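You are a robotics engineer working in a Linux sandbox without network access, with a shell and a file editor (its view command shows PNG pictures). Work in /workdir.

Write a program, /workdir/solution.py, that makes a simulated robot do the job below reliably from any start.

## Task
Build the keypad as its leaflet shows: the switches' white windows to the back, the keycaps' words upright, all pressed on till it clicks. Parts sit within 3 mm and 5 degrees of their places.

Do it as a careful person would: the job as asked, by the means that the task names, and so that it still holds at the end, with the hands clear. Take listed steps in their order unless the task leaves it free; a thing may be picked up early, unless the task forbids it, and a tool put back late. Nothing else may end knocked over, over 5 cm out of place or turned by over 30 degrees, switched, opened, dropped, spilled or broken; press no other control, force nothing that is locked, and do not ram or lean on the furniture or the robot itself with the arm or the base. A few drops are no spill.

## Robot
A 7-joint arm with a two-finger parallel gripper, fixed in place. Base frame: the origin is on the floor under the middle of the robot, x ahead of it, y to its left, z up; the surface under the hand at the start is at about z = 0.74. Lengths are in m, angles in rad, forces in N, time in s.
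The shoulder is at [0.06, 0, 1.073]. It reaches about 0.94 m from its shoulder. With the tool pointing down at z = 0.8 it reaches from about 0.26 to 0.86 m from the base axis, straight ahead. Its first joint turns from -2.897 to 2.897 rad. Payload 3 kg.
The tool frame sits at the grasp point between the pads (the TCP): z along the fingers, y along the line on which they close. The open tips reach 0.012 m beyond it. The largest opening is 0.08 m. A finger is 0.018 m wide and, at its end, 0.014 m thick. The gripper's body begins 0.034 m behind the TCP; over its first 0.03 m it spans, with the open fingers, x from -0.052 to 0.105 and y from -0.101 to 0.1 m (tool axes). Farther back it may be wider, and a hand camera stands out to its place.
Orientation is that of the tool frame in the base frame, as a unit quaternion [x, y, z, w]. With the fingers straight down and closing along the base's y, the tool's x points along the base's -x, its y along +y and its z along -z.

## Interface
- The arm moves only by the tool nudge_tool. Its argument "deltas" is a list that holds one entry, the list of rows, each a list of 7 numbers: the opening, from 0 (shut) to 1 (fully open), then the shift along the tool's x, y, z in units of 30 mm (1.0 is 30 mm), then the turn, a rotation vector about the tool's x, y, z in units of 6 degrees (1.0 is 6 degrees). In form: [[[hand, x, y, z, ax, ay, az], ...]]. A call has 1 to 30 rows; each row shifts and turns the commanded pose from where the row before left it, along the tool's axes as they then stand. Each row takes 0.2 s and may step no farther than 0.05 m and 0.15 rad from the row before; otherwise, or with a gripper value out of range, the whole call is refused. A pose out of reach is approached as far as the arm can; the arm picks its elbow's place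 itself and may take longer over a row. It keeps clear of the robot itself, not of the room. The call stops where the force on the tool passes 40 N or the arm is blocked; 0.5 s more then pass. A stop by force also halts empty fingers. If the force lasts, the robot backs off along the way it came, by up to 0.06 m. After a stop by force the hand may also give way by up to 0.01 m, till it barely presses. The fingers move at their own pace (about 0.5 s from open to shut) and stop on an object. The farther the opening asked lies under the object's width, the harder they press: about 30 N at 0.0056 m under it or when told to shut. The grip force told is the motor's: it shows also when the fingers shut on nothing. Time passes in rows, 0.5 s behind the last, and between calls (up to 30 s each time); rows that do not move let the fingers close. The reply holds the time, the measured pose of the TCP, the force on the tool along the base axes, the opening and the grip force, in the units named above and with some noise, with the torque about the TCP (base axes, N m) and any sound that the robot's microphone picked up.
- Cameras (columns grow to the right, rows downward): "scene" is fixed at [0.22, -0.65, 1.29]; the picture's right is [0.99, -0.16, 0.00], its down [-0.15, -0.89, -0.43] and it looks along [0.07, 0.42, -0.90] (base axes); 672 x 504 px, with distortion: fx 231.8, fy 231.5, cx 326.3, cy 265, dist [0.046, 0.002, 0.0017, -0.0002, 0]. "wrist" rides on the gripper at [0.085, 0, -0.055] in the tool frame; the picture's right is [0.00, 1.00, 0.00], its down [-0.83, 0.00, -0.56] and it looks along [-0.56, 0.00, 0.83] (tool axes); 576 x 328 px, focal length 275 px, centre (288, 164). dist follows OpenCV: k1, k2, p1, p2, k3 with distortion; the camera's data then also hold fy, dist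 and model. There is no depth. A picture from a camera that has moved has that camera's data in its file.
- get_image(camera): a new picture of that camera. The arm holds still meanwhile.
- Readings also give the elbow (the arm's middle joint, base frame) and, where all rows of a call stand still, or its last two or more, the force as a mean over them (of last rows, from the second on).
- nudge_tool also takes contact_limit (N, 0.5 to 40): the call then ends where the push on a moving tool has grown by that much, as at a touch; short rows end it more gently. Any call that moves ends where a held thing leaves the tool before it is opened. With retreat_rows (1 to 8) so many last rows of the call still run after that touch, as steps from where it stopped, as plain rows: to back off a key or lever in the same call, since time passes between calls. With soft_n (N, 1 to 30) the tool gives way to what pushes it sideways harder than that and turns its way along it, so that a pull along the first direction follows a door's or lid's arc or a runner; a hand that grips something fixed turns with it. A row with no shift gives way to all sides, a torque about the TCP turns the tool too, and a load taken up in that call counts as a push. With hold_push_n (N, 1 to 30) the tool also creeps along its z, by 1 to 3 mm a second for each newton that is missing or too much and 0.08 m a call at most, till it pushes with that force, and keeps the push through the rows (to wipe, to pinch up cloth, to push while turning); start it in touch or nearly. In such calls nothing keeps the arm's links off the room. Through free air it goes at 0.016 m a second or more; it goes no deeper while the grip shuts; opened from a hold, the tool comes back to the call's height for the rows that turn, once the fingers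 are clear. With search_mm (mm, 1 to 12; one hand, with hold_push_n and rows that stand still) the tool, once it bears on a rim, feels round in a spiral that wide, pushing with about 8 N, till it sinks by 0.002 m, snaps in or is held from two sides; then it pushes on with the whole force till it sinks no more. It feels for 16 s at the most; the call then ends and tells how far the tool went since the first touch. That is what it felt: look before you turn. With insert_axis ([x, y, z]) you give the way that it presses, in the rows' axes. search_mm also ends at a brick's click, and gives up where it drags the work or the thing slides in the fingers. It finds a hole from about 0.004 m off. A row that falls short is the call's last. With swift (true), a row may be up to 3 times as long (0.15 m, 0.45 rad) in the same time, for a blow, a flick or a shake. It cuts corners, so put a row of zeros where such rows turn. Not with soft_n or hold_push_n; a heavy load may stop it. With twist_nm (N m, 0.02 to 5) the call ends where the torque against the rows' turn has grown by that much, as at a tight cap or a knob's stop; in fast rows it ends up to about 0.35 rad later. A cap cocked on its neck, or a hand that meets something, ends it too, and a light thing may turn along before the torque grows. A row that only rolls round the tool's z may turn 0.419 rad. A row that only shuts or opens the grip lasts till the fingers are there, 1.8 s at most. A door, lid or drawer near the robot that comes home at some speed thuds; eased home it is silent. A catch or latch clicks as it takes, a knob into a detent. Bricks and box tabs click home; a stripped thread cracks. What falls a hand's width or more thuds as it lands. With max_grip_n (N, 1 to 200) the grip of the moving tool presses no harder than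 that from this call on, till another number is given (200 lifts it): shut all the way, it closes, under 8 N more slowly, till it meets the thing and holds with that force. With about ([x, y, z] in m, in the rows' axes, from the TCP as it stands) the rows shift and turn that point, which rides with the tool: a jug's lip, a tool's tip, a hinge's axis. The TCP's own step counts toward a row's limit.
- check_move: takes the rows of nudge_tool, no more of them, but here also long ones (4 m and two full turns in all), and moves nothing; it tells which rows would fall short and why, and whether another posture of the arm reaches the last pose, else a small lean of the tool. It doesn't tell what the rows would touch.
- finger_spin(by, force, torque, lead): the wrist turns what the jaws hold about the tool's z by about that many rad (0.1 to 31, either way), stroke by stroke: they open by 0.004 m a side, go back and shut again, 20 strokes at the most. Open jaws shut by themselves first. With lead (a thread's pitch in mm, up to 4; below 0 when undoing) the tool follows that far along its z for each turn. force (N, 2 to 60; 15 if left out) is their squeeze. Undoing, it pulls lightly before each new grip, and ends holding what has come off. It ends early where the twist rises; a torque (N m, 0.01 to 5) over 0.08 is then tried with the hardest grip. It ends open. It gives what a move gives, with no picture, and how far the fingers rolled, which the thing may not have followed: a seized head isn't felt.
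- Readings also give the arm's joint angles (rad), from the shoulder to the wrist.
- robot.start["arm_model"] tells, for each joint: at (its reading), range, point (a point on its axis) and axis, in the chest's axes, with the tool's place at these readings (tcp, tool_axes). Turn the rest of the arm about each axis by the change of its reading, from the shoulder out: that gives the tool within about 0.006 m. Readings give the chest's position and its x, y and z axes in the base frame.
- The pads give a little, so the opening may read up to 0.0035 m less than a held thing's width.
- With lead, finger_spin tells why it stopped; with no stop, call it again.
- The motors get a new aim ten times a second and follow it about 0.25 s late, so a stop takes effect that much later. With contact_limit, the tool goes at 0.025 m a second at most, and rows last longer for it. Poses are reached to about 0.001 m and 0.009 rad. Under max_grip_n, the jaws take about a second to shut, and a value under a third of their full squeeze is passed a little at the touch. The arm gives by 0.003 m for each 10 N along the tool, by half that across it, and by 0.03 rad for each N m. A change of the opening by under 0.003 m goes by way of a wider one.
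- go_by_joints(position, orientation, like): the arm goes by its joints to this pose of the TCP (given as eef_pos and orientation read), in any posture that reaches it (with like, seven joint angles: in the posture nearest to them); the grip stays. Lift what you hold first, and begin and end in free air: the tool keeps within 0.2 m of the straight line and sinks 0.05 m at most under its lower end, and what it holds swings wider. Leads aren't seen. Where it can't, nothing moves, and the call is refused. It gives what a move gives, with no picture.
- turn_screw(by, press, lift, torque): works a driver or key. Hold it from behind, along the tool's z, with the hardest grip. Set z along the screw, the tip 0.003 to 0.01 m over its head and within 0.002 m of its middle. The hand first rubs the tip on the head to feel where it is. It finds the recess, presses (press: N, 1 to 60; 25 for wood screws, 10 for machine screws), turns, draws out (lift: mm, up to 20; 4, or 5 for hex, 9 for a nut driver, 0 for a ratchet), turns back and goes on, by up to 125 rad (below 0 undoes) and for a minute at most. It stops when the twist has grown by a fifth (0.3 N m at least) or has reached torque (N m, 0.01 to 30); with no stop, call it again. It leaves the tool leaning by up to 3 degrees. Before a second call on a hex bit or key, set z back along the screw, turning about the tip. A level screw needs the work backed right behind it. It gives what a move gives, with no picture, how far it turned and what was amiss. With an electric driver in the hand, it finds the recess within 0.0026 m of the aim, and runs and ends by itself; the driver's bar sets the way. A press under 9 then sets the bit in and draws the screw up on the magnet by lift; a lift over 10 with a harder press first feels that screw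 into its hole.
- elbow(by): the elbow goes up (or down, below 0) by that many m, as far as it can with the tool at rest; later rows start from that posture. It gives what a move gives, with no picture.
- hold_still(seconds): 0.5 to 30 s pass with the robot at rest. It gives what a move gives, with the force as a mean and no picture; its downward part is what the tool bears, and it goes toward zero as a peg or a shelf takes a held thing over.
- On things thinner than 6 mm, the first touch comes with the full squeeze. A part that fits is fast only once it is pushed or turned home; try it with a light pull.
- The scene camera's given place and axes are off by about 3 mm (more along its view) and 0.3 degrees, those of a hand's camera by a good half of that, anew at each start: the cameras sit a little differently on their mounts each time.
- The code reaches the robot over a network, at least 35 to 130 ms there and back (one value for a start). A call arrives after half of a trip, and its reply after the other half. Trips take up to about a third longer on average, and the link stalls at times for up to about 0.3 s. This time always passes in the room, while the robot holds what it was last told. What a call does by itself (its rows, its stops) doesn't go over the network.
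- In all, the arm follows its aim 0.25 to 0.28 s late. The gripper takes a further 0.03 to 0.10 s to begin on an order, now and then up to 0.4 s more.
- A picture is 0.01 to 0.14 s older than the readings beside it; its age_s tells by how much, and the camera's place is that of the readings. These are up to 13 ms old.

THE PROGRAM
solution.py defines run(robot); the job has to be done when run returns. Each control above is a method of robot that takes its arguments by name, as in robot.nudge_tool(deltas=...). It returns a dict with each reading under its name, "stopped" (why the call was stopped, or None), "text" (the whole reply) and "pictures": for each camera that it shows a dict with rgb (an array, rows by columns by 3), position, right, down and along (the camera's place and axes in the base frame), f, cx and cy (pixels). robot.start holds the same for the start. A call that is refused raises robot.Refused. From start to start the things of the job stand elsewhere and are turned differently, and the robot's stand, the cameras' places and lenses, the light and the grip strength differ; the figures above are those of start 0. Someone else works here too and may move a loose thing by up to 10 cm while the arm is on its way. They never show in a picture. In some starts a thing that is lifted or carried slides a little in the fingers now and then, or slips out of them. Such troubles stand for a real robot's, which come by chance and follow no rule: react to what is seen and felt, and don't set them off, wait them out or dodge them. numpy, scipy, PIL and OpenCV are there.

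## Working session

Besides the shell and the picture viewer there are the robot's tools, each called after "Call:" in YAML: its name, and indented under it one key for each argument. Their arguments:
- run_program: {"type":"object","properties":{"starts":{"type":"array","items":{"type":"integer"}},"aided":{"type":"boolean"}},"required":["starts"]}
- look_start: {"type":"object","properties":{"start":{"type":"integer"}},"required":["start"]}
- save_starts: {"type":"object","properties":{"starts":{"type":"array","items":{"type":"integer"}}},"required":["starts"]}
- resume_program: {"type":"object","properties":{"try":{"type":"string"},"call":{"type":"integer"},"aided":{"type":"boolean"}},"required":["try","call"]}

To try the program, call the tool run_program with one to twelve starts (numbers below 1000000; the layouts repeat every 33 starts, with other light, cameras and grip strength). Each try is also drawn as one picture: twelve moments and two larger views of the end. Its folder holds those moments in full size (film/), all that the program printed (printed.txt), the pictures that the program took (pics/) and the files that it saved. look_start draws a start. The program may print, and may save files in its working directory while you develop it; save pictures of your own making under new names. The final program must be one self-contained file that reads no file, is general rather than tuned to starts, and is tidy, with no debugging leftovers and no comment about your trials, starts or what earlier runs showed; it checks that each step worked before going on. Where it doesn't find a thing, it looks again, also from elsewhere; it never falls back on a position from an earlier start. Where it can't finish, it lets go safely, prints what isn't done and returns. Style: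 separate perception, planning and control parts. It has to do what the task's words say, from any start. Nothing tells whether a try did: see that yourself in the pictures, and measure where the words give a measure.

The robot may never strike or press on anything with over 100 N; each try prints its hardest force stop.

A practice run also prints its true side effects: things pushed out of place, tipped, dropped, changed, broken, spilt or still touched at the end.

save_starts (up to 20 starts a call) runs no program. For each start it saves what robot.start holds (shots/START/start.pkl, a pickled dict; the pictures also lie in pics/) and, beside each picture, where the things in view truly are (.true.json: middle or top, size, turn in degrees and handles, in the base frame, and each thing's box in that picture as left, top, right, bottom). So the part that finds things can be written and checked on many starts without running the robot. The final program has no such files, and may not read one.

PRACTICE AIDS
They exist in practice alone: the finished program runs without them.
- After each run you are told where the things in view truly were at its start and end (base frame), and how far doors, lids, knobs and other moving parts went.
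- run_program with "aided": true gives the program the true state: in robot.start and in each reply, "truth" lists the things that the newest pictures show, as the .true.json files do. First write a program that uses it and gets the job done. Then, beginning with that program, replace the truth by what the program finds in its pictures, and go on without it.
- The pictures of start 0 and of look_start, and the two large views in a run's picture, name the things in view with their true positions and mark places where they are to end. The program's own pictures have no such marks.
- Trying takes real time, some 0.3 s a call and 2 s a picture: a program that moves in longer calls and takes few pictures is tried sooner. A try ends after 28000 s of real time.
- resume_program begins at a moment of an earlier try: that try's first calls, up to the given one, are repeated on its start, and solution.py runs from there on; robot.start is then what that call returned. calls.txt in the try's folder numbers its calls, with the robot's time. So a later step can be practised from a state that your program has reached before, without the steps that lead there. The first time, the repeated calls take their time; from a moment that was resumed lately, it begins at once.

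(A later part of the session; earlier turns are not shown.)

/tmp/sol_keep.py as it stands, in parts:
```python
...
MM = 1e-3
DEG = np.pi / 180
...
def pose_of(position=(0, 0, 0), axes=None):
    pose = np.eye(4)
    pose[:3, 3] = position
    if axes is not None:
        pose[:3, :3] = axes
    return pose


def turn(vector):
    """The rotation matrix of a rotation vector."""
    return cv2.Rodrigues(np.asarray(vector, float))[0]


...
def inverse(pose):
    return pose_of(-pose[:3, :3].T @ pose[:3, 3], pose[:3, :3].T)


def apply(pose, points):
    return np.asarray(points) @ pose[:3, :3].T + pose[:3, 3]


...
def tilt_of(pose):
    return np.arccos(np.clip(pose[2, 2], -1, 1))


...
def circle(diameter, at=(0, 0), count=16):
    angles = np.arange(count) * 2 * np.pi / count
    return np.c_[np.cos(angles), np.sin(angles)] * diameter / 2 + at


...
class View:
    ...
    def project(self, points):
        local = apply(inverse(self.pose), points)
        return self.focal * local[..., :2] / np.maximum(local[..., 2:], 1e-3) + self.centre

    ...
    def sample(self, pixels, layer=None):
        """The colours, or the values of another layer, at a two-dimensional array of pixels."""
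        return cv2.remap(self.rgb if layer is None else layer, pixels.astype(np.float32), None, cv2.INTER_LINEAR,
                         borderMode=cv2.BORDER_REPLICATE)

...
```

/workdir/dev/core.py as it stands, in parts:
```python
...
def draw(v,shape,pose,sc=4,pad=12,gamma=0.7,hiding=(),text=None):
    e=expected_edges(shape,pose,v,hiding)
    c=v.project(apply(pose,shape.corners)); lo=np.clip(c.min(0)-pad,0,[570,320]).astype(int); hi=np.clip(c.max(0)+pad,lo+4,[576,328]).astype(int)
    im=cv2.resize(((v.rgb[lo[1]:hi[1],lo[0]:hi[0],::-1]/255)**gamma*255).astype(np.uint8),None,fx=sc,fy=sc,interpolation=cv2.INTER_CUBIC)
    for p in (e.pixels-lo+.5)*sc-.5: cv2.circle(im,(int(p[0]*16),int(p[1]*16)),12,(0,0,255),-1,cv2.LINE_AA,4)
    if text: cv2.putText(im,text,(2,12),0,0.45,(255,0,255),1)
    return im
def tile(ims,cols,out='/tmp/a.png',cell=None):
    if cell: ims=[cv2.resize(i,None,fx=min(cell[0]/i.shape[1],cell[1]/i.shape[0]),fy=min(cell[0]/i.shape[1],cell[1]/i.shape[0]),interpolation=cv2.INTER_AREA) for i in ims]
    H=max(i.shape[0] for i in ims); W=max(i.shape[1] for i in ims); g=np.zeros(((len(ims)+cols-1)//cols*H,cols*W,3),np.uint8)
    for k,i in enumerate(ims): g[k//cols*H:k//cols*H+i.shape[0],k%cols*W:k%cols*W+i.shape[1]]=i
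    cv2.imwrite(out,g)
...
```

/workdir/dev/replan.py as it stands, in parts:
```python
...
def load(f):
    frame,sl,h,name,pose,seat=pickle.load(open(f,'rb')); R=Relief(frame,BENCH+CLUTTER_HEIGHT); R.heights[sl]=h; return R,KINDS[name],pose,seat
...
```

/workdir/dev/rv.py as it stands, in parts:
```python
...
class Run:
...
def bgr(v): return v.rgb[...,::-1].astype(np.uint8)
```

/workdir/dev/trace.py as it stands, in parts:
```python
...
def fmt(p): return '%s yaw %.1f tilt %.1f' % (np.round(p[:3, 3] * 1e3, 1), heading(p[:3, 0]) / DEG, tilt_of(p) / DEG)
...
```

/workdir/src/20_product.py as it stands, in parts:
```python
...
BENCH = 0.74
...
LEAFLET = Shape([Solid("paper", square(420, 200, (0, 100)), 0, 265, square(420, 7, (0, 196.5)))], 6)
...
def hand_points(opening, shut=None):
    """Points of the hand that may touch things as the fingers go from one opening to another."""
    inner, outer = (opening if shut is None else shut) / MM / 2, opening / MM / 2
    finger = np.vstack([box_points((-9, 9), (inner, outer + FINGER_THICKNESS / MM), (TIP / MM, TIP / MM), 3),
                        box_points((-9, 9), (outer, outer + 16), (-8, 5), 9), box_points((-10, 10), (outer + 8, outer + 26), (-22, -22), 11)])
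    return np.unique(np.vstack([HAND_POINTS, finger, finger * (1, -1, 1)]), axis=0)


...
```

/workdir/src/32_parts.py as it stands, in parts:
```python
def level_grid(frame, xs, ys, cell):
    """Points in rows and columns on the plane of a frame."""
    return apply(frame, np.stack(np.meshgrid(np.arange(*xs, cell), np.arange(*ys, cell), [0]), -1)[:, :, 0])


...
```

```bash
cd /workdir; cat dev/trace.py dev/build.sh dev/lg.sh dev/ed.py dev/rv.py dev/v.py dev/core.py dev/calls.py dev/replan.py; ls runs | tail -20
```

```text
# ---- development trace ----
import time as _time, pickle as _pickle, traceback as _tb
np.set_printoptions(suppress=True, linewidth=200, precision=2)
_jl = open('joints.txt', 'w', buffering=1); _log = open('log.txt', 'w', buffering=1); _S = dict(n=0, pic=0, clock=0, t0=_time.time(), scout=None, kp={}, calls=[])
def L(*a): print('[%4d %4.0fs p%d]' % (_S['n'], _S['clock'], _S['pic']), *a, file=_log)
def fmt(p): return '%s yaw %.1f tilt %.1f' % (np.round(p[:3, 3] * 1e3, 1), heading(p[:3, 0]) / DEG, tilt_of(p) / DEG)
class Spy:
    def __init__(s, robot): s.r = robot; s.start = robot.start; s.Refused = robot.Refused
    def __getattr__(s, k):
        def f(**kw):
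            r = getattr(s.r, k)(**kw); _S['n'] += 1; _S['clock'] = r.get('clock', _S['clock']); _S['pic'] += k == 'get_image'
            if 'width' in r: _S['calls'].append((k, kw, {a: b for a, b in r.items() if a not in ('pictures', 'text')})); _S['last'] = r; print(_S['n'], k, len(kw.get('deltas', [[]])[0]), r['clock'], r['eef_pos'], r['joint angles'], r['elbow'], r['width'], r['force'], file=_jl)
            if r.get('heard'): L('   HEARD', r['heard'], r['eef_pos'])
            if 'search_mm' in kw: L('   SEARCH', r['eef_pos'], r['force'], ' | '.join(l for l in r['text'].split('\n') if l.split(':')[0] not in ('clock','eef_pos','orientation','force','mean force','ft_torque','width','grip_force','joint angles','elbow','chest position','chest axes') and not l.startswith('joints allow'))[:300])
            elif r['stopped']: L('   stopped', r['stopped'][:110], r['eef_pos'], r['force'])
            elif 'short' in r['text']: L('   TEXT', [l for l in r['text'].split('\n') if 'short' in l], r.get('joint angles'))
            elif 'force' in r and np.linalg.norm(r['force']) > 9: L('   FORCE', r['eef_pos'], r['force'])
            if _S.get('verbose') and k != 'get_image': _S['verbose'](r)
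            return r
        return f
def wrap(owner, name, after=None, before=None):
    g = globals() if owner is None else None
    old = g[name] if g else getattr(owner, name)
    def new(*a, **k):
        if before: before(*a, **k)
        r = old(*a, **k)
        if after: after(r, *a, **k)
        return r
    if g: g[name] = new
    else: setattr(owner, name, new)
_views = {}
def _pic(v, arm):
    v.no = _S['pic']; _views[v.no] = (v.tool, arm.width); _S['scout'] and _S['kp'].update({v.no: (_S['scout'].place.keypad, _S['scout'].place.done)})
wrap(Arm, 'picture', _pic)
def _fit(r, shape, pose, views, *a, **k):
    import sys
    who = sys._getframe(2).f_code.co_name
    if who in ('pick', 'follow_keypad', 'regard_held', 'get_bearings', 'rise_of'):
        L('  fit', who, [v.no for v in views], 'score %.2f' % r.score, 'moved', step_between(pose, r.pose) * [1e3, 1e3, 1e3, 57.3, 57.3, 57.3])
wrap(None, 'fit_shape', _fit)
def _conv(r, kind, fit, views):
    o = overlap(kind, fit.pose[None], views)
    L('  seen', kind.name, [v.no for v in views], fmt(fit.pose), 'edge %.2f ov %.2f' % (fit.score, o[0][0] / o[1][0]), 'word %.2f %.2f' % word_match(kind.word, fit.pose, views) if kind.word else '', 'belief %.2f' % r)
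wrap(None, 'conviction', _conv)
wrap(None, 'find_base', lambda r, *a: L('  find_base %.2f' % r.score, fmt(r.pose)))
wrap(Scout, 'examine', lambda r, s, kind, lead: r is None and L('  nothing at', lead * 1e3))
wrap(Scout, 'survey', lambda r, s: (L('survey', [v.no for v in s.overview], 'keypad', fmt(s.place.keypad), 'leaflet', fmt(inverse(s.place.frame) @ s.place.leaflet)), _S.update(scout=s),
     cv2.imwrite('relief%d.png' % _S['pic'], cv2.applyColorMap(np.uint8(np.clip((s.place.obstacles().heights.T[::-2, ::2] - BENCH) * 5000, 0, 255)), cv2.COLORMAP_VIRIDIS))))
def _grasp(g, kin, relief, kind, pose, seat, *a):
    if g is None: L('  NO GRASP')
    else: L('  grasp', 'MOUNTS' if g.mounts else 'rest %.0f' % (best_rest(kind, g.hold, g.grip)[0] / DEG), 'hold', kind.holds.index(g.hold), 'r %.3f' % kin.polar(g.tool)[1], 'twist %.0f lean %.0f pitch %.0f askew %.0f open %.1f' % (kin.polar(g.tool)[3] / DEG, 180 - tilt_of(g.tool) / DEG, 180 - tilt_of(g.grip) / DEG, np.linalg.norm(step_between(pose @ g.hold.frame @ g.grip, g.tool)[3:]) / DEG, (g.opening - g.hold.width) * 1e3), 'tip', apply(g.grip, (0, 0, TIP))[[0, 2]] * 1e3)
    if g is None or not g.mounts:
        sl, _ = relief.window(pose[:3, 3], 0.3); _pickle.dump((relief.frame, sl, relief.heights[sl].astype(np.float32), kind.name, pose, seat), open('plan%d.pkl' % _S['n'], 'wb'))
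wrap(None, 'plan_grasp', _grasp)
wrap(Fitter, 'mount', before=lambda s, step: L('STEP', step.name, 'real %.0f' % (_time.time() - _S['t0'])))
wrap(Fitter, 'pick', lambda r, s, sighting, grasp: L('  picked w %.1f' % (s.arm.width * 1e3), 'off', (s.held.grip - grasp.grip)[:3, 3] * 1e3))
wrap(Fitter, 'let_go', before=lambda s: L('  let go', fmt(s.arm.pose), 'F', s.arm.force))
wrap(Fitter, 'press', lambda r, s, step: L('  PRESSED', s.arm.clicked))
wrap(Fitter, 'drag_nearer', before=lambda s, g: L('  DRAG'))
wrap(None, 'rise_of', lambda r, step, keypad, count, views: L('  seated', step.name, '%.1f' % (r * 1e3), 'ov %.2f' % np.divide(*overlap(step.kind, (keypad @ step.seat)[None], views))[0], 'kp', fmt(keypad)))
def _creep0(s, target, *a):
    _S['rows'] = []; R = s.place.keypad[:3, :3]
    _S['verbose'] = lambda r: _S['rows'].append('%.1f,%.1f,%.1f(%.0f,%.0f,%.1f)' % (*((np.array(r['eef_pos']) - target[:3, 3]) @ R * 1e3), *(np.array(r.get('mean force', r['force'])) @ R)))
def _creep1(r, *a): _S['verbose'] = None; _S['rows'] and L('  creep', ' '.join(_S['rows']))
wrap(Fitter, 'creep', _creep1, _creep0)
_init = Mishap.__init__
def _mis(s, *a): r = _S['last']; L('MISHAP', *a, r['eef_pos'], 'w', r['width'], 'q', r['joint angles']); _init(s, *a)
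Mishap.__init__ = _mis
_run = run
def run(robot):
    try: _run(Spy(robot))
    except Exception: L(_tb.format_exc()); print(_tb.format_exc()[-900:])
    L('END real %.0f' % (_time.time() - _S['t0']))
    s = _S['scout']
    if s: _pickle.dump(dict(calls=_S['calls'], kp=_S['kp'], views=_views, mount=s.arm.camera.mount, grey=s.arm.camera.grey, keypad=s.place.keypad, frame=s.place.frame, leaflet=s.place.leaflet, done=s.place.done), open('state.pkl', 'wb'))
cd /workdir; cat src/*.py > solution.py; [ "$1" = final ] || cat dev/trace.py >> solution.py
python -m py_compile solution.py && rm -rf __pycache__ && wc -l solution.py
#!/bin/bash
# summary of logs
for d in "$@"; do echo "== $d"; grep -E "MISHAP|FORCE|passed its|left the|TEXT|PRESS|DRAG|NO GRASP|pop|thud|nothing at|Error|END|seated.*( inf | -?[2-9]\.[0-9] ov| 1\.[6-9] ov)" /workdir/runs/$d/log.txt | grep -v "fit rise" | cut -c1-${W:-150} | sed 's/ q \[.*//' ; echo "search $(grep -c SEARCH /workdir/runs/$d/log.txt) picks $(grep -c picked /workdir/runs/$d/log.txt) surveys $(grep -c '] survey' /workdir/runs/$d/log.txt) joints $(grep -c go_by /workdir/runs/$d/joints.txt)"; done
def sub(p,*pairs):
    p='/workdir/'+p; s=open(p).read()
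    for a,b in pairs:
        assert s.count(a)==1,(p,a,s.count(a))
        s=s.replace(a,b)
    open(p,'w').write(s)
def between(p,a,b,new):
    p='/workdir/'+p; s=open(p).read(); i=s.index(a); j=s.index(b,i) if b else len(s)
    open(p,'w').write(s[:i]+new+s[j:])
from core import *
import json
class Run:
    def __init__(s,pat):
        s.dir=sorted(glob.glob('/workdir/runs/'+pat+'*'))[-1]; s.st=pickle.load(open(s.dir+'/state.pkl','rb'))
        s.files=[f for f in sorted(glob.glob(s.dir+'/pics/*_wrist.png'),key=lambda f:int(os.path.basename(f).split('_')[0]))][1:]
        s.cam=Camera(); s.cam.mount=s.st['mount']; s.cam.grey=s.st['grey']
    def __getitem__(s,n):
        f=s.files[n-1]; tool,w=s.st['views'][n]; j=json.load(open(f[:-4]+'.json')); P=tool@GIVEN_MOUNT
        v=View(dict(rgb=cv2.imread(f)[...,::-1],f=j['f'],cx=j['cx'],cy=j['cy'],position=P[:3,3],right=P[:3,0],down=P[:3,1],along=P[:3,2]),w,s.cam); v.no=n; v.j=j; return v
def bgr(v): return v.rgb[...,::-1].astype(np.uint8)
import sys; sys.path.insert(0,'/workdir/dev')
from rv import *
ims=[]
for a in sys.argv[2:]:
    pat,ns=a.split(':'); R=Run(pat)
    for n in ns.split(','):
        im=np.ascontiguousarray(((R[int(n)].rgb[::-1,::-1,::-1]/255)**.8*255).astype(np.uint8)); cv2.putText(im,pat[-2:]+':'+n,(3,14),0,.5,(0,0,255)); ims.append(im)
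tile(ims,int(sys.argv[1]))
import glob,pickle,sys,time,os
for _f in sorted(glob.glob('/workdir/src/*.py')): exec(compile(open(_f).read(),_f,'exec'))
np.set_printoptions(suppress=True,linewidth=200,precision=2)
def draw(v,shape,pose,sc=4,pad=12,gamma=0.7,hiding=(),text=None):
    e=expected_edges(shape,pose,v,hiding)
    c=v.project(apply(pose,shape.corners)); lo=np.clip(c.min(0)-pad,0,[570,320]).astype(int); hi=np.clip(c.max(0)+pad,lo+4,[576,328]).astype(int)
    im=cv2.resize(((v.rgb[lo[1]:hi[1],lo[0]:hi[0],::-1]/255)**gamma*255).astype(np.uint8),None,fx=sc,fy=sc,interpolation=cv2.INTER_CUBIC)
    for p in (e.pixels-lo+.5)*sc-.5: cv2.circle(im,(int(p[0]*16),int(p[1]*16)),12,(0,0,255),-1,cv2.LINE_AA,4)
    if text: cv2.putText(im,text,(2,12),0,0.45,(255,0,255),1)
    return im
def tile(ims,cols,out='/tmp/a.png',cell=None):
    if cell: ims=[cv2.resize(i,None,fx=min(cell[0]/i.shape[1],cell[1]/i.shape[0]),fy=min(cell[0]/i.shape[1],cell[1]/i.shape[0]),interpolation=cv2.INTER_AREA) for i in ims]
    H=max(i.shape[0] for i in ims); W=max(i.shape[1] for i in ims); g=np.zeros(((len(ims)+cols-1)//cols*H,cols*W,3),np.uint8)
    for k,i in enumerate(ims): g[k//cols*H:k//cols*H+i.shape[0],k%cols*W:k%cols*W+i.shape[1]]=i
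    cv2.imwrite(out,g)
def fmt(p): return '%s yaw %.1f tilt %.1f'%(p[:3,3]*1e3,heading(p[:3,0])/DEG,tilt_of(p)/DEG)
def look_pose(target,dist,yaw,pitch):
    R=tool_down(yaw*DEG)@turn(Y*(pitch-55.8)*DEG)
    return pose_of(np.array(target)-R@(CAMERA_AXIS*dist+GIVEN_MOUNT[:3,3]),R)

import sys; sys.path.insert(0,'/workdir/dev')
from rv import *
R=Run(sys.argv[1]); C=R.st['calls']; t0,t1=float(sys.argv[2]),float(sys.argv[3]); rows=len(sys.argv)>4
def P(r): return pose_of(r['eef_pos'],Rotation.from_quat(r['orientation']).as_matrix())
for i,(k,kw,r) in enumerate(C):
    if t0<=r['clock']<=t1:
        print(k[:5],len(kw.get('deltas',[[]])[0]),{a:b for a,b in kw.items() if a!='deltas'},r['clock'],fmt(P(r)),'q',np.array(r['joint angles']),'w',r['width'],r['grip_force'],'F',r.get('mean force',r['force']),(r['stopped'] or '')[:60])
        if rows and 'deltas' in kw:
            p=P(C[i-1][2]); n=len(kw['deltas'][0])
            for j,row in enumerate(kw['deltas'][0]):
                p=stepped(p,np.r_[np.array(row[1:4])*.03,np.array(row[4:])*6*DEG])
                if sys.argv[4]=='all' or j==n-1: print('      ->',j+1,fmt(p))
from core import *
K=Kinematics(pickle.load(open('/workdir/shots/5/start.pkl','rb')))
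KINDS={s.kind.name:s.kind for s in STEPS}
def load(f):
    frame,sl,h,name,pose,seat=pickle.load(open(f,'rb')); R=Relief(frame,BENCH+CLUTTER_HEIGHT); R.heights[sl]=h; return R,KINDS[name],pose,seat
def say(g,kind,pose):
    if g is None: return 'NONE'
    return ' '.join(map(str,['MOUNTS' if g.mounts else 'rest %.0f' % (best_rest(kind, g.hold, g.grip)[0] / DEG), 'hold', kind.holds.index(g.hold), 'r %.3f' % K.polar(g.tool)[1], 'twist %.0f lean %.0f pitch %.0f open %.1f' % (K.polar(g.tool)[3] / DEG, 180 - tilt_of(g.tool) / DEG, 180 - tilt_of(g.grip) / DEG, (g.opening - g.hold.width) * 1e3),'askew',np.round(step_between(pose @ g.hold.frame @ g.grip, g.tool)*[1e3,1e3,1e3,57.3,57.3,57.3])[[1,3,5]], 'tip', apply(g.grip, (0, 0, TIP))[[0, 2]] * 1e3]))
def show(R,kind,pose,g,size=None):
    sl,pl=R.window(pose[:3,3],size or (.05 if kind.small else .13)); im=cv2.applyColorMap(np.uint8(np.clip((R.heights[sl]-BENCH)*8000,0,255)),cv2.COLORMAP_VIRIDIS); sc=300/im.shape[0]
    im=cv2.resize(im,None,fx=sc,fy=sc,interpolation=cv2.INTER_NEAREST)
    for pts,col in ((apply(pose,kind.shape.points[::2]),(255,255,255)),(apply(g.tool,[q for q in hand_points(g.opening) if q[2]>.012]) if g else [],(0,0,255))):
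        for p in pts: c=(R.cells(p)-[sl[0].start,sl[1].start])*sc; cv2.circle(im,(int(c[1]),int(c[0])),1,col,-1)
    return np.ascontiguousarray(im.transpose(1,0,2)[::-1])
if __name__=='__main__':
    ims=[]
    for f in sys.argv[1:]:
        R,kind,pose,seat=load(f); t=time.time(); g=plan_grasp(K,R,kind,pose,seat); print(f.split('/')[-2:],kind.name,'tilt %.0f'%(tilt_of(pose)/DEG),say(g,kind,pose),'%.1fs'%(time.time()-t)); ims.append(show(R,kind,pose,g))
    tile(ims,min(5,len(ims)))
028_start67
029_start67
030_start67
030_start69
031_start67
032_start67
033_start67
033_start70
033_start71
033_start72
033_start74
033_start75
033_start84
033_start87
034_start58
034_start67
034_start69
034_start70
034_start75
034_start87
```

```bash
cd /workdir; ls runs/033_start67 | head -30; ls runs/033_start67/pics | head; ls runs/033_start67/pics | wc -l; grep -n "STEP plate" -A22 runs/033_start67/log.txt | cut -c1-210; python - <<'E'
import json,glob
for f in glob.glob('/workdir/shots/1/*/*.true.json')+glob.glob('/workdir/shots/1/*.true.json'):
    j=json.load(open(f)); 
    for t in (j if isinstance(j,list) else j.get('things',j)):
        if 'plate' in str(t)[:80] or 'board' in str(t)[:80]: print(f,t)
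E
```

```text
calls.txt
film
film.png
joints.txt
log.txt
pics
plan159.pkl
plan397.pkl
plan419.pkl
plan442.pkl
plan477.pkl
plan505.pkl
printed.txt
relief109.png
relief119.png
relief12.png
relief133.png
relief24.png
relief34.png
relief46.png
relief99.png
solution.py
state.pkl
000_scene.json
000_scene.png
000_wrist.json
000_wrist.png
003_wrist.json
003_wrist.png
005_wrist.json
005_wrist.png
008_wrist.json
008_wrist.png
280
20:[  77  133s p24] STEP plate real 96
21-[  81  141s p26]   seen plate [25, 26] [ 427.4 -645.2  757. ] yaw -135.2 tilt 0.3 edge 0.93 ov 0.94  belief 3.40
22-[  81  141s p26]   grasp MOUNTS hold 0 r 0.739 twist 105 lean 0 pitch 0 askew 0 open 15.0 tip [ 0.  -3.2]
23-[  84  153s p27]   fit pick [27] score 0.79 moved [ 0.15  0.02 -0.25 -0.29 -0.13 -0.01]
24-[  84  153s p27]   fit pick [25, 26, 27] score 0.87 moved [ 0.13  0.01 -0.2  -0.14 -0.1  -0.01]
25-[  86  156s p27]    stopped stopped in row 8: the force on the tool changed by as much as was asked; the commanded pose now lies on the ro [0.4246, -0.6421, 0.7702] [-0.1, 0.0, -0.4]
26-[  87  157s p27]    stopped stopped in row 2: the force on the tool changed by as much as was asked; the commanded pose now lies on the ro [0.4248, -0.6426, 0.7697] [-0.2, 0.4, -0.8]
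27-[  87  157s p27] MISHAP the fingers met something beside the plate [0.4248, -0.6426, 0.7697] w 0.0729 q [-1.143, 1.007, 0.119, 1.306, -0.131, 0.836, -1.775]
28-[ 104  184s p34]   fit follow_keypad [34] score 0.68 moved [-0.27 -0.15  0.   -0.    0.   -0.06]
29-[ 104  184s p34] survey [28, 29, 30, 31, 32, 33] keypad [ 286.2 -505.1  752. ] yaw -135.4 tilt 0.0 leaflet [ -5.2 260.2   0. ] yaw -1.5 tilt 0.0
30:[ 104  184s p34] STEP plate real 129
31-[ 108  193s p36]   seen plate [35, 36] [ 427.6 -645.4  756.6] yaw -135.3 tilt 0.4 edge 0.94 ov 0.94  belief 3.43
32-[ 108  193s p36]   grasp MOUNTS hold 0 r 0.736 twist 104 lean 0 pitch 0 askew 0 open 15.0 tip [-12.   -3.2]
33-[ 111  204s p37]   fit pick [37] score 0.75 moved [ 0.32 -0.1   0.14 -0.36 -0.02  0.02]
34-[ 111  204s p37]   fit pick [35, 36, 37] score 0.86 moved [ 0.04 -0.05 -0.03 -0.23 -0.01 -0.02]
35-[ 113  207s p37]    stopped stopped in row 8: the force on the tool changed by as much as was asked; the commanded pose now lies on the ro [0.4327, -0.6342, 0.7681] [-0.7, -0.5, 0.5]
36-[ 119  214s p37]   picked w 56.8 off [0.42 0.   0.94]
37-[ 121  217s p38]   fit follow_keypad [38] score 0.75 moved [ 0.71 -0.02  0.   -0.    0.    0.13]
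38-[ 121  217s p38]   fit regard_held [38] score 0.64 moved [ 0.63 -0.02  0.9  -1.28  0.17 -0.08]
39-[ 131  230s p38]   creep -0.5,0.9,9.9(0,-0,-0.1) -0.1,0.4,8.9(1,-0,0.3) -0.1,0.3,7.8(-0,0,-0.3) -0.1,0.4,6.7(0,-0,-0.2)
40-[ 137  237s p38]    HEARD snap [0.2947, -0.4967, 0.7762]
41-[ 137  237s p38]   creep -0.1,0.3,5.7(0,0,-0.5) 0.0,0.4,4.5(0,0,-0.1) -0.1,0.5,3.0(0,-0,-0.5) -0.1,0.4,2.0(0,0,0.3) -0.1,0.4,2.0(-0,-0,-0.1) 0.2,0.2,0.8(0,-1,-0.4)
42-[ 137  237s p38]   let go [ 294.7 -496.7  776.2] yaw -135.3 tilt 178.7 F [-0.72  0.07 -0.4 ]
43-[ 141  244s p39]   fit follow_keypad [39] score 0.68 moved [-0.28 -0.16  0.    0.    0.    0.  ]
44-[ 141  244s p39]   fit rise_of [39] score 0.92 moved [ 0.06 -0.22  0.91  0.29  0.08 -0.02]
45-[ 141  244s p39]   seated plate 0.9 ov 0.90 kp [ 286.2 -504.8  752. ] yaw -135.4 tilt 0.0
46-[ 155  267s p46]   fit follow_keypad [46] score 0.73 moved [0.21 0.29 0.   0.   0.   0.01]
47-[ 155  267s p46] survey [40, 41, 42, 43, 44, 45] keypad [ 286.3 -505.2  752. ] yaw -135.3 tilt 0.0 leaflet [ -5.2 260.2   0. ] yaw -1.5 tilt 0.0
48-[ 155  267s p46] STEP switch for the red key real 183
49-[ 159  276s p48]   seen switch [47, 48] [ 545.7 -535.7  748.9] yaw -88.9 tilt 0.0 edge 0.79 ov 0.79  belief 2.69
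50-[ 159  276s p48]   grasp rest 0 hold 0 r 0.722 twist 139 lean 6 pitch 6 askew 0 open 7.0 tip [ 0.31 -2.73]
51-[ 161  285s p49]   fit pick [49] score 0.73 moved [-0.51 -0.33  0.03 -1.66 -0.43  0.21]
52-[ 161  285s p49]   fit pick [47, 48, 49] score 0.73 moved [-0.02 -0.2   0.46 -0.   -0.   -0.06]
/workdir/shots/1/pics/000_wrist.true.json {'name': 'keypad board', 'centre': [0.365, -0.584, 0.764], 'size': [0.15, 0.058, 0.024], 'yaw': -135.0, 'tilt': 0, 'foot_top_z': [0.752, 0.776]}
/workdir/shots/1/pics/000_wrist.true.json {'name': 'switch plate', 'centre': [0.428, -0.646, 0.754], 'size': [0.15, 0.058, 0.005], 'yaw': -135.0, 'tilt': 0, 'foot_top_z': [0.752, 0.757]}
/workdir/shots/1/pics/000_scene.true.json {'name': 'keypad board', 'centre': [0.365, -0.584, 0.764], 'size': [0.15, 0.058, 0.024], 'yaw': -135.0, 'tilt': 0, 'foot_top_z': [0.752, 0.776], 'box': [308, 327, 366, 355]}
/workdir/shots/1/pics/000_scene.true.json {'name': 'switch plate', 'centre': [0.428, -0.646, 0.754], 'size': [0.15, 0.058, 0.005], 'yaw': -135.0, 'tilt': 0, 'foot_top_z': [0.752, 0.757], 'box': [304, 363, 367, 394]}
```

```bash
cd /workdir/dev; python - <<'E'
from rv import *
R=Run('033_start67'); v=R[27]; v2=R[25]
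pose=pose_of((.4276,-.6454,.757),turn(Z*-135.2*DEG))
tool=pose_of((0.4248, -0.6426, 0.7697),v.tool[:3,:3])
ims=[]
for v in (R[27],R[25],R[26],R[37]):
    im=cv2.resize(bgr(v),None,fx=1.5,fy=1.5,interpolation=cv2.INTER_CUBIC)
    for q in hand_points(.0729):
        if q[2]>.012:
            p=v.project(apply(tool,q))*1.5; cv2.circle(im,(int(p[0]),int(p[1])),1,(0,0,255),-1)
    ims.append(im)
tile(ims,2)
E
python calls.py 033_start67 150 158 all | cut -c1-220
```

```text
nudge 30 {} 151.6 [ 424.6 -642.1  793.6] yaw -135.0 tilt 179.7 q [-1.15  0.96  0.12  1.33 -0.13  0.86 -1.77] w 0.0729 0.1 F [-0.3, 0.1, -0.3] 
      -> 1 [ 435.19 -652.95  896.  ] yaw 28.1 tilt 179.7
      -> 2 [ 434.83 -652.55  892.91] yaw 35.1 tilt 179.7
      -> 3 [ 434.46 -652.15  889.83] yaw 42.2 tilt 179.7
      -> 4 [ 434.1  -651.75  886.74] yaw 49.2 tilt 179.7
      -> 5 [ 433.73 -651.35  883.65] yaw 56.2 tilt 179.7
      -> 6 [ 433.37 -650.95  880.56] yaw 63.2 tilt 179.7
      -> 7 [ 433.   -650.55  877.48] yaw 70.2 tilt 179.7
      -> 8 [ 432.63 -650.15  874.39] yaw 77.3 tilt 179.7
      -> 9 [ 432.27 -649.74  871.3 ] yaw 84.3 tilt 179.7
      -> 10 [ 431.9  -649.34  868.21] yaw 91.3 tilt 179.7
      -> 11 [ 431.54 -648.94  865.13] yaw 98.3 tilt 179.7
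      -> 12 [ 431.17 -648.54  862.04] yaw 105.4 tilt 179.7
      -> 13 [ 430.81 -648.14  858.95] yaw 112.4 tilt 179.6
      -> 14 [ 430.45 -647.73  855.86] yaw 119.4 tilt 179.6
      -> 15 [ 430.08 -647.33  852.78] yaw 126.4 tilt 179.6
      -> 16 [ 429.72 -646.93  849.69] yaw 133.5 tilt 179.6
      -> 17 [ 429.35 -646.53  846.6 ] yaw 140.5 tilt 179.6
      -> 18 [ 428.99 -646.12  843.51] yaw 147.5 tilt 179.6
      -> 19 [ 428.63 -645.72  840.43] yaw 154.5 tilt 179.6
      -> 20 [ 428.26 -645.32  837.34] yaw 161.6 tilt 179.6
      -> 21 [ 427.9  -644.91  834.25] yaw 168.6 tilt 179.6
      -> 22 [ 427.54 -644.51  831.16] yaw 175.6 tilt 179.6
      -> 23 [ 427.17 -644.11  828.08] yaw -177.4 tilt 179.6
      -> 24 [ 426.81 -643.71  824.99] yaw -170.4 tilt 179.6
      -> 25 [ 426.45 -643.3   821.9 ] yaw -163.3 tilt 179.6
      -> 26 [ 426.08 -642.9   818.81] yaw -156.3 tilt 179.6
      -> 27 [ 425.72 -642.49  815.73] yaw -149.3 tilt 179.6
      -> 28 [ 425.36 -642.09  812.64] yaw -142.3 tilt 179.6
      -> 29 [ 425.   -641.69  809.55] yaw -135.2 tilt 179.6
      -> 30 [ 425.03 -641.71  794.09] yaw -135.2 tilt 179.6
nudge 2 {} 152.6 [ 424.4 -641.7  793.1] yaw -135.1 tilt 179.8 q [-1.15  0.96  0.12  1.33 -0.13  0.86 -1.77] w 0.0729 0.0 F [-0.08, 0.02, -0.24] 
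      -> 1 [ 424.6 -642.1  793.6] yaw -135.0 tilt 179.7
      -> 2 [ 424.6 -642.1  793.6] yaw -135.0 tilt 179.7
nudge 2 {} 153.7 [ 424.5 -641.7  785.1] yaw -135.1 tilt 179.8 q [-1.15  0.97  0.12  1.32 -0.13  0.85 -1.77] w 0.0729 0.0 F [0.3, 0.1, -0.5] 
      -> 1 [ 424.35 -641.94  785.19] yaw -135.2 tilt 179.9
      -> 2 [ 424.35 -641.94  785.19] yaw -135.2 tilt 179.9
nudge 8 {'contact_limit': 3} 155.8 [ 424.6 -642.1  770.2] yaw -135.1 tilt 179.7 q [-1.14  1.    0.12  1.31 -0.13  0.83 -1.77] w 0.0729 0.0 F [-0.1, 0.0, -0.4] stopped in row 8: the force on the tool changed by as much a
      -> 1 [ 424.51 -641.72  782.62] yaw -135.1 tilt 179.8
      -> 2 [ 424.52 -641.74  780.14] yaw -135.1 tilt 179.8
      -> 3 [ 424.53 -641.76  777.66] yaw -135.1 tilt 179.8
      -> 4 [ 424.54 -641.78  775.18] yaw -135.1 tilt 179.8
      -> 5 [ 424.55 -641.8   772.7 ] yaw -135.1 tilt 179.8
      -> 6 [ 424.56 -641.82  770.22] yaw -135.1 tilt 179.8
      -> 7 [ 424.57 -641.84  767.74] yaw -135.1 tilt 179.8
      -> 8 [ 424.58 -641.86  765.26] yaw -135.1 tilt 179.8
nudge 2 {'contact_limit': 3} 156.8 [ 424.8 -642.6  769.7] yaw -135.1 tilt 179.7 q [-1.14  1.01  0.12  1.31 -0.13  0.84 -1.77] w 0.0729 0.0 F [-0.2, 0.4, -0.8] stopped in row 2: the force on the tool changed by as much a
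      -> 1 [ 424.54 -642.27  768.06] yaw -135.2 tilt 179.8
      -> 2 [ 424.47 -642.44  765.92] yaw -135.2 tilt 179.9
```

View /tmp/a.png

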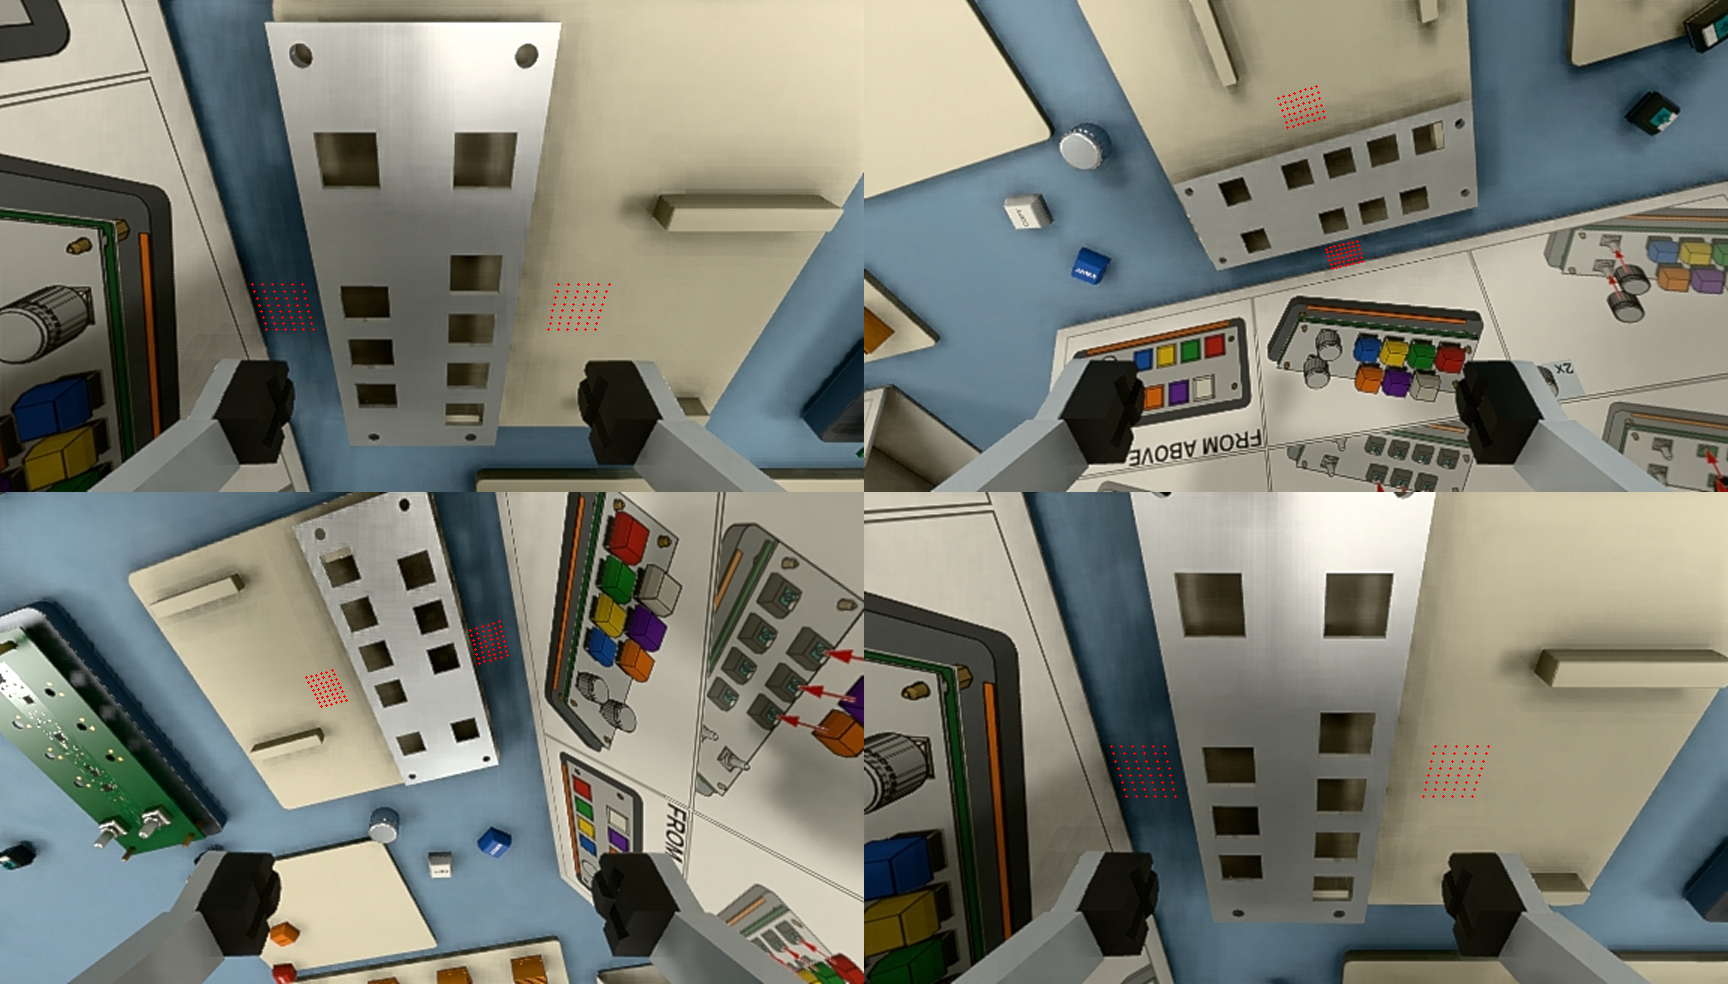

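```bash
cd /workdir/dev; python - <<'E'
from rv import *
import json
for n in (1,6,9,21):
    j=json.load(open(f'/workdir/shots/{n}/pics/000_scene.true.json'))
    T=j if isinstance(j,list) else j.get('things',j)
    b=[t for t in T if 'base' in t['name']][0]; K=pose_of((*b['centre'][:2],BENCH),turn(Z*b['yaw']*DEG))
    for t in T:
        if 'leaf' in t['name'] or 'plate' in t['name']: print(n,t['name'],apply(inverse(K),t['centre'])*1e3,t['size'],t['yaw']-b['yaw'],t.get('tilt'),t.get('foot_top_z'))
R=Run('033_start67'); Lf=R.st['leaflet']; print(fmt(inverse(R.st['frame'])@Lf))
ims=[draw(R[n],LEAFLET,Lf,sc=1.5,pad=600,gamma=1) for n in (25,26,10,11)]
tile(ims,2)
E
```

```text
Traceback (most recent call last):
  File "<stdin>", line 6, in <module>
IndexError: list index out of range
```

View /tmp/a.png

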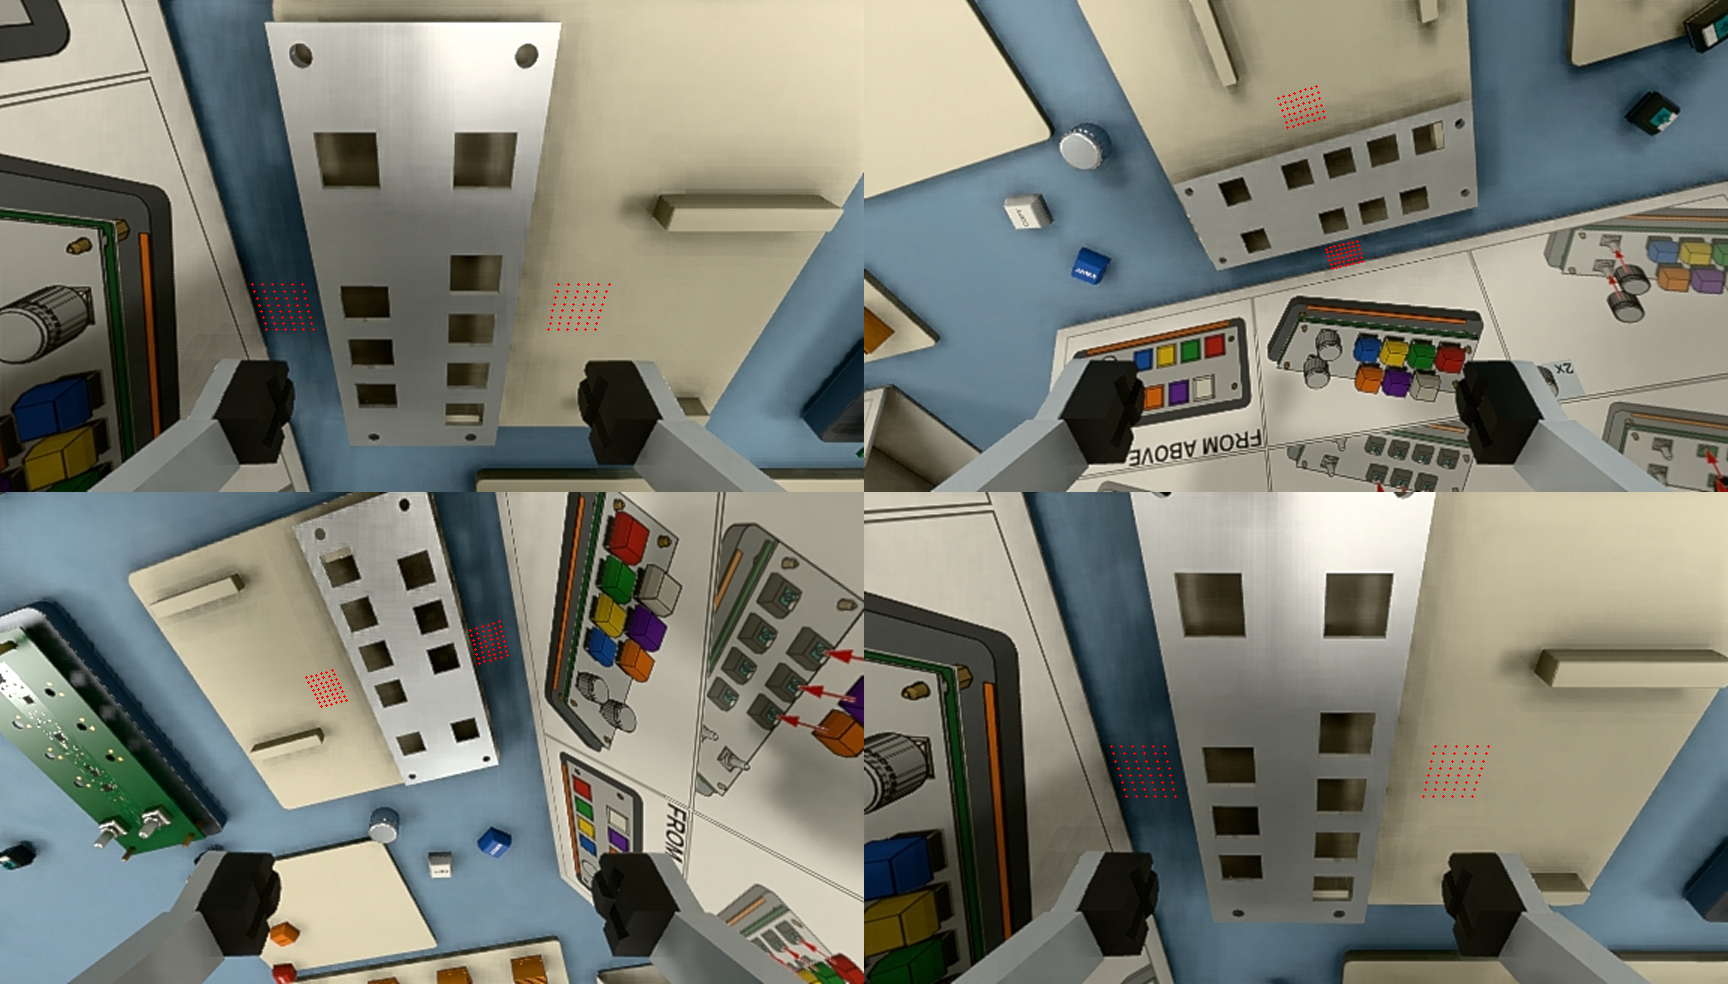

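```bash
cd /workdir/dev; python - <<'E'
from rv import *
import json
j=json.load(open(f'/workdir/shots/1/pics/000_scene.true.json'))
T=j if isinstance(j,list) else j.get('things',j)
for t in T:
    if 'cap' not in t['name'] and 'key switch' not in t['name']: print({k:v for k,v in t.items() if k!='box'})
R=Run('033_start67'); Lf=R.st['leaflet']; print(fmt(inverse(R.st['frame'])@Lf), fmt(Lf))
ims=[draw(R[n],LEAFLET,Lf,sc=1.0,pad=600,gamma=1) for n in (25,26,10,11)]
tile(ims,2)
E
```

```text
{'name': 'keypad board', 'centre': [0.365, -0.584, 0.764], 'size': [0.15, 0.058, 0.024], 'yaw': -135.0, 'tilt': 0, 'foot_top_z': [0.752, 0.776]}
{'name': 'switch plate', 'centre': [0.428, -0.646, 0.754], 'size': [0.15, 0.058, 0.005], 'yaw': -135.0, 'tilt': 0, 'foot_top_z': [0.752, 0.757]}
[ -5.19 260.23   0.  ] yaw -1.5 tilt 0.0 [ 472.94 -686.32  740.  ] yaw -136.7 tilt 0.0
```

View /tmp/a.png

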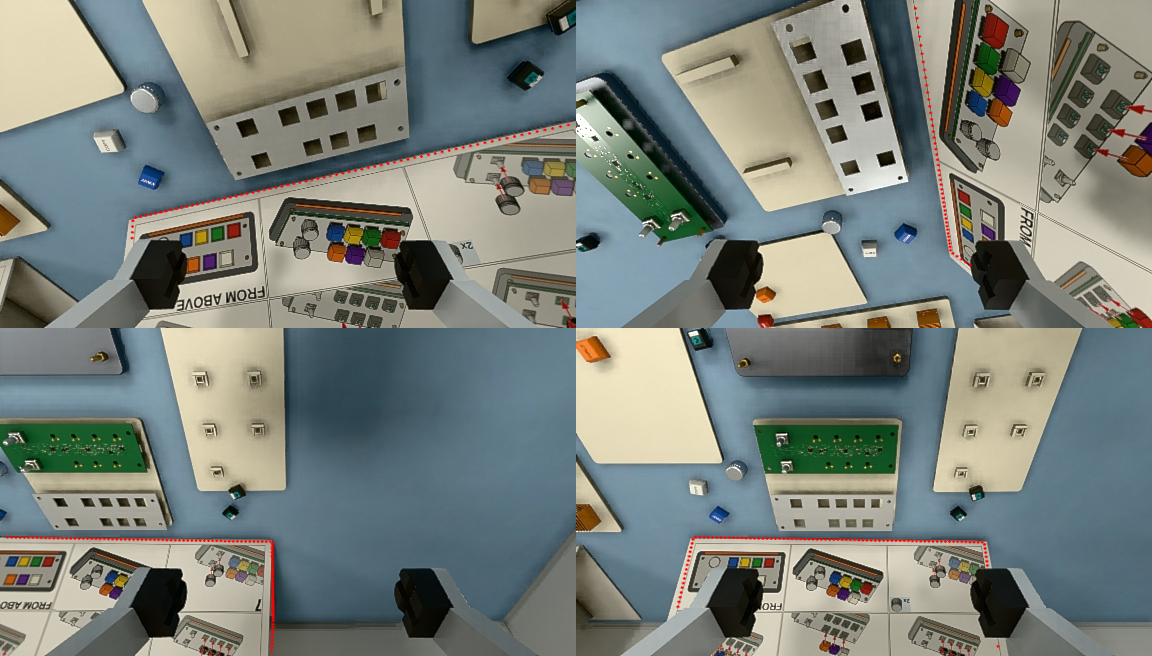

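```bash
cd /workdir/dev; cat > t7.py <<'E'
from rv import *
from scipy.optimize import minimize
for pat,ns in (('033_start67',(25,26,10,11,12)),('033_start72',(10,11,12)),('033_start75',(10,11,12)),('033_start70',(10,11,12)),('033_start74',(10,11,12)),('033_start84',(10,11,12))):
    R=Run(pat); Lf=R.st['leaflet']; V=[R[n] for n in ns]
    G=[cv2.GaussianBlur(v.rgb.mean(2),(0,0),1.0)-cv2.GaussianBlur(v.rgb.mean(2),(0,0),6) for v in V]
    def cost(p):
        P=Lf@pose_of((0,p[0]*MM,0),turn(Z*p[2]*DEG)@turn(X*p[1]*DEG))
        g=level_grid(P,(-.19,.19),(.02,.2),1*MM)
        I=[(v.sample(v.project(g),im),v.sample(v.project(g),np.float32(v.clear))>.9) for v,im in zip(V,G)]
        s=0;n=0
        for (a,m),(b,k) in itertools.combinations(I,2):
            w=m&k
            if w.sum()>2000: s+=np.corrcoef(a[w],b[w])[0,1]*w.sum(); n+=w.sum()
        return -s/n
    best=min(((cost([y,a,0]),y,a) for y in range(-12,13,3) for a in range(46,72,2)))
    r=minimize(cost,[best[1],best[2],0.],method='Nelder-Mead',options=dict(initial_simplex=np.array([best[1],best[2],0.])+np.vstack([np.zeros(3),np.eye(3)])))
    print(pat,fmt(inverse(R.st['frame'])@Lf),r.x,r.fun)
E
python t7.py
```

```text
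033_start67 [ -5.19 260.23   0.  ] yaw -1.5 tilt 0.0 [-8.17 60.01  0.54] -0.8915470536092197
033_start72 [-22. 258.   0.] yaw 0.0 tilt 0.0 [-9.77 59.94 -0.58] -0.9646219382559251
033_start75 [ 36. 252.   0.] yaw 0.0 tilt 0.0 [-7.73 59.99 -0.5 ] -0.968870082350631
033_start70 [  2. 272.   0.] yaw 0.0 tilt 0.0 [-8.1  59.85 -0.07] -0.9396958908999724
033_start74 [  9.35 254.33   0.  ] yaw 1.5 tilt 0.0 [-8.49 59.56  0.09] -0.8624517385604327
033_start84 [ 22.8  259.49   0.  ] yaw -1.5 tilt 0.0 [-8.38 59.96 -0.17] -0.9471584298117726
```

```bash
cd /workdir/dev; python - <<'E'
from rv import *
for pat,p in (('033_start67',(-8.17,60,.54)),('033_start72',(-9.77,60,-.58)),('033_start75',(-7.73,60,-.5)),('033_start70',(-8.1,60,-.07)),('033_start74',(-8.49,59.6,.09)),('033_start84',(-8.38,60,-.17))):
    R=Run(pat); P=R.st['leaflet']@pose_of((0,p[0]*MM,0),turn(Z*p[2]*DEG)@turn(X*p[1]*DEG))
    for k,kw,r in R.st['calls']:
        T=pose_of(r['eef_pos'],Rotation.from_quat(r['orientation']).as_matrix())
        q=apply(inverse(P)@T,[(0,.101,-.034),(0,-.101,-.034)]); i=q[:,2].argmin()
        if q[i,2]<-.002 and abs(q[i,0])<.21 and 'contact_limit' in kw: print(pat,r['clock'],'side',1-2*i,'depth %.1f'%(q[i,2]*1e3),'lean %.1f'%(180-tilt_of(T)/DEG),'w',r['width'],'STOP' if r['stopped'] else '',r['force'])
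E
```

```text
033_start67 155.8 side -1 depth -5.5 lean 0.3 w 0.0729 STOP [-0.1, 0.0, -0.4]
033_start67 156.8 side -1 depth -6.2 lean 0.3 w 0.0729 STOP [-0.2, 0.4, -0.8]
033_start67 207.4 side -1 depth -6.2 lean 0.4 w 0.0729 STOP [-0.7, -0.5, 0.5]
033_start67 208.2 side -1 depth -8.1 lean 0.2 w 0.0729  [0.5, -1.5, 0.7]
033_start72 152.8 side -1 depth -6.5 lean 0.8 w 0.0801 STOP [-0.1, 0.0, 0.8]
033_start72 154.2 side -1 depth -8.6 lean 0.3 w 0.0801 STOP [-0.2, -0.6, -0.3]
033_start72 155.2 side -1 depth -8.7 lean 0.3 w 0.0801 STOP [-0.5, -0.5, -0.3]
033_start72 202.9 side -1 depth -8.8 lean 0.4 w 0.0801  [-0.1, 0.0, 0.2]
033_start75 381.0 side -1 depth -6.2 lean 5.7 w 0.065 STOP [0.2, 0.5, -0.3]
033_start75 382.1 side -1 depth -6.5 lean 5.7 w 0.065 STOP [0.4, 0.6, -0.5]
033_start75 383.2 side -1 depth -7.1 lean 5.8 w 0.065 STOP [-0.9, -0.6, 0.7]
033_start75 433.1 side 1 depth -6.8 lean 1.9 w 0.0802 STOP [-0.8, -0.9, -0.7]
033_start75 434.2 side 1 depth -6.5 lean 1.9 w 0.0802 STOP [0.2, -0.5, 0.7]
033_start75 481.1 side 1 depth -7.9 lean 4.1 w 0.0727 STOP [-0.9, 0.3, 0.9]
033_start75 482.0 side 1 depth -8.1 lean 3.9 w 0.0727  [-0.3, -0.7, -0.7]
033_start70 164.8 side -1 depth -5.6 lean 0.7 w 0.0799 STOP [-1.0, 0.1, -0.4]
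033_start70 165.6 side -1 depth -6.0 lean 0.2 w 0.0799  [0.7, 0.1, 0.4]
```

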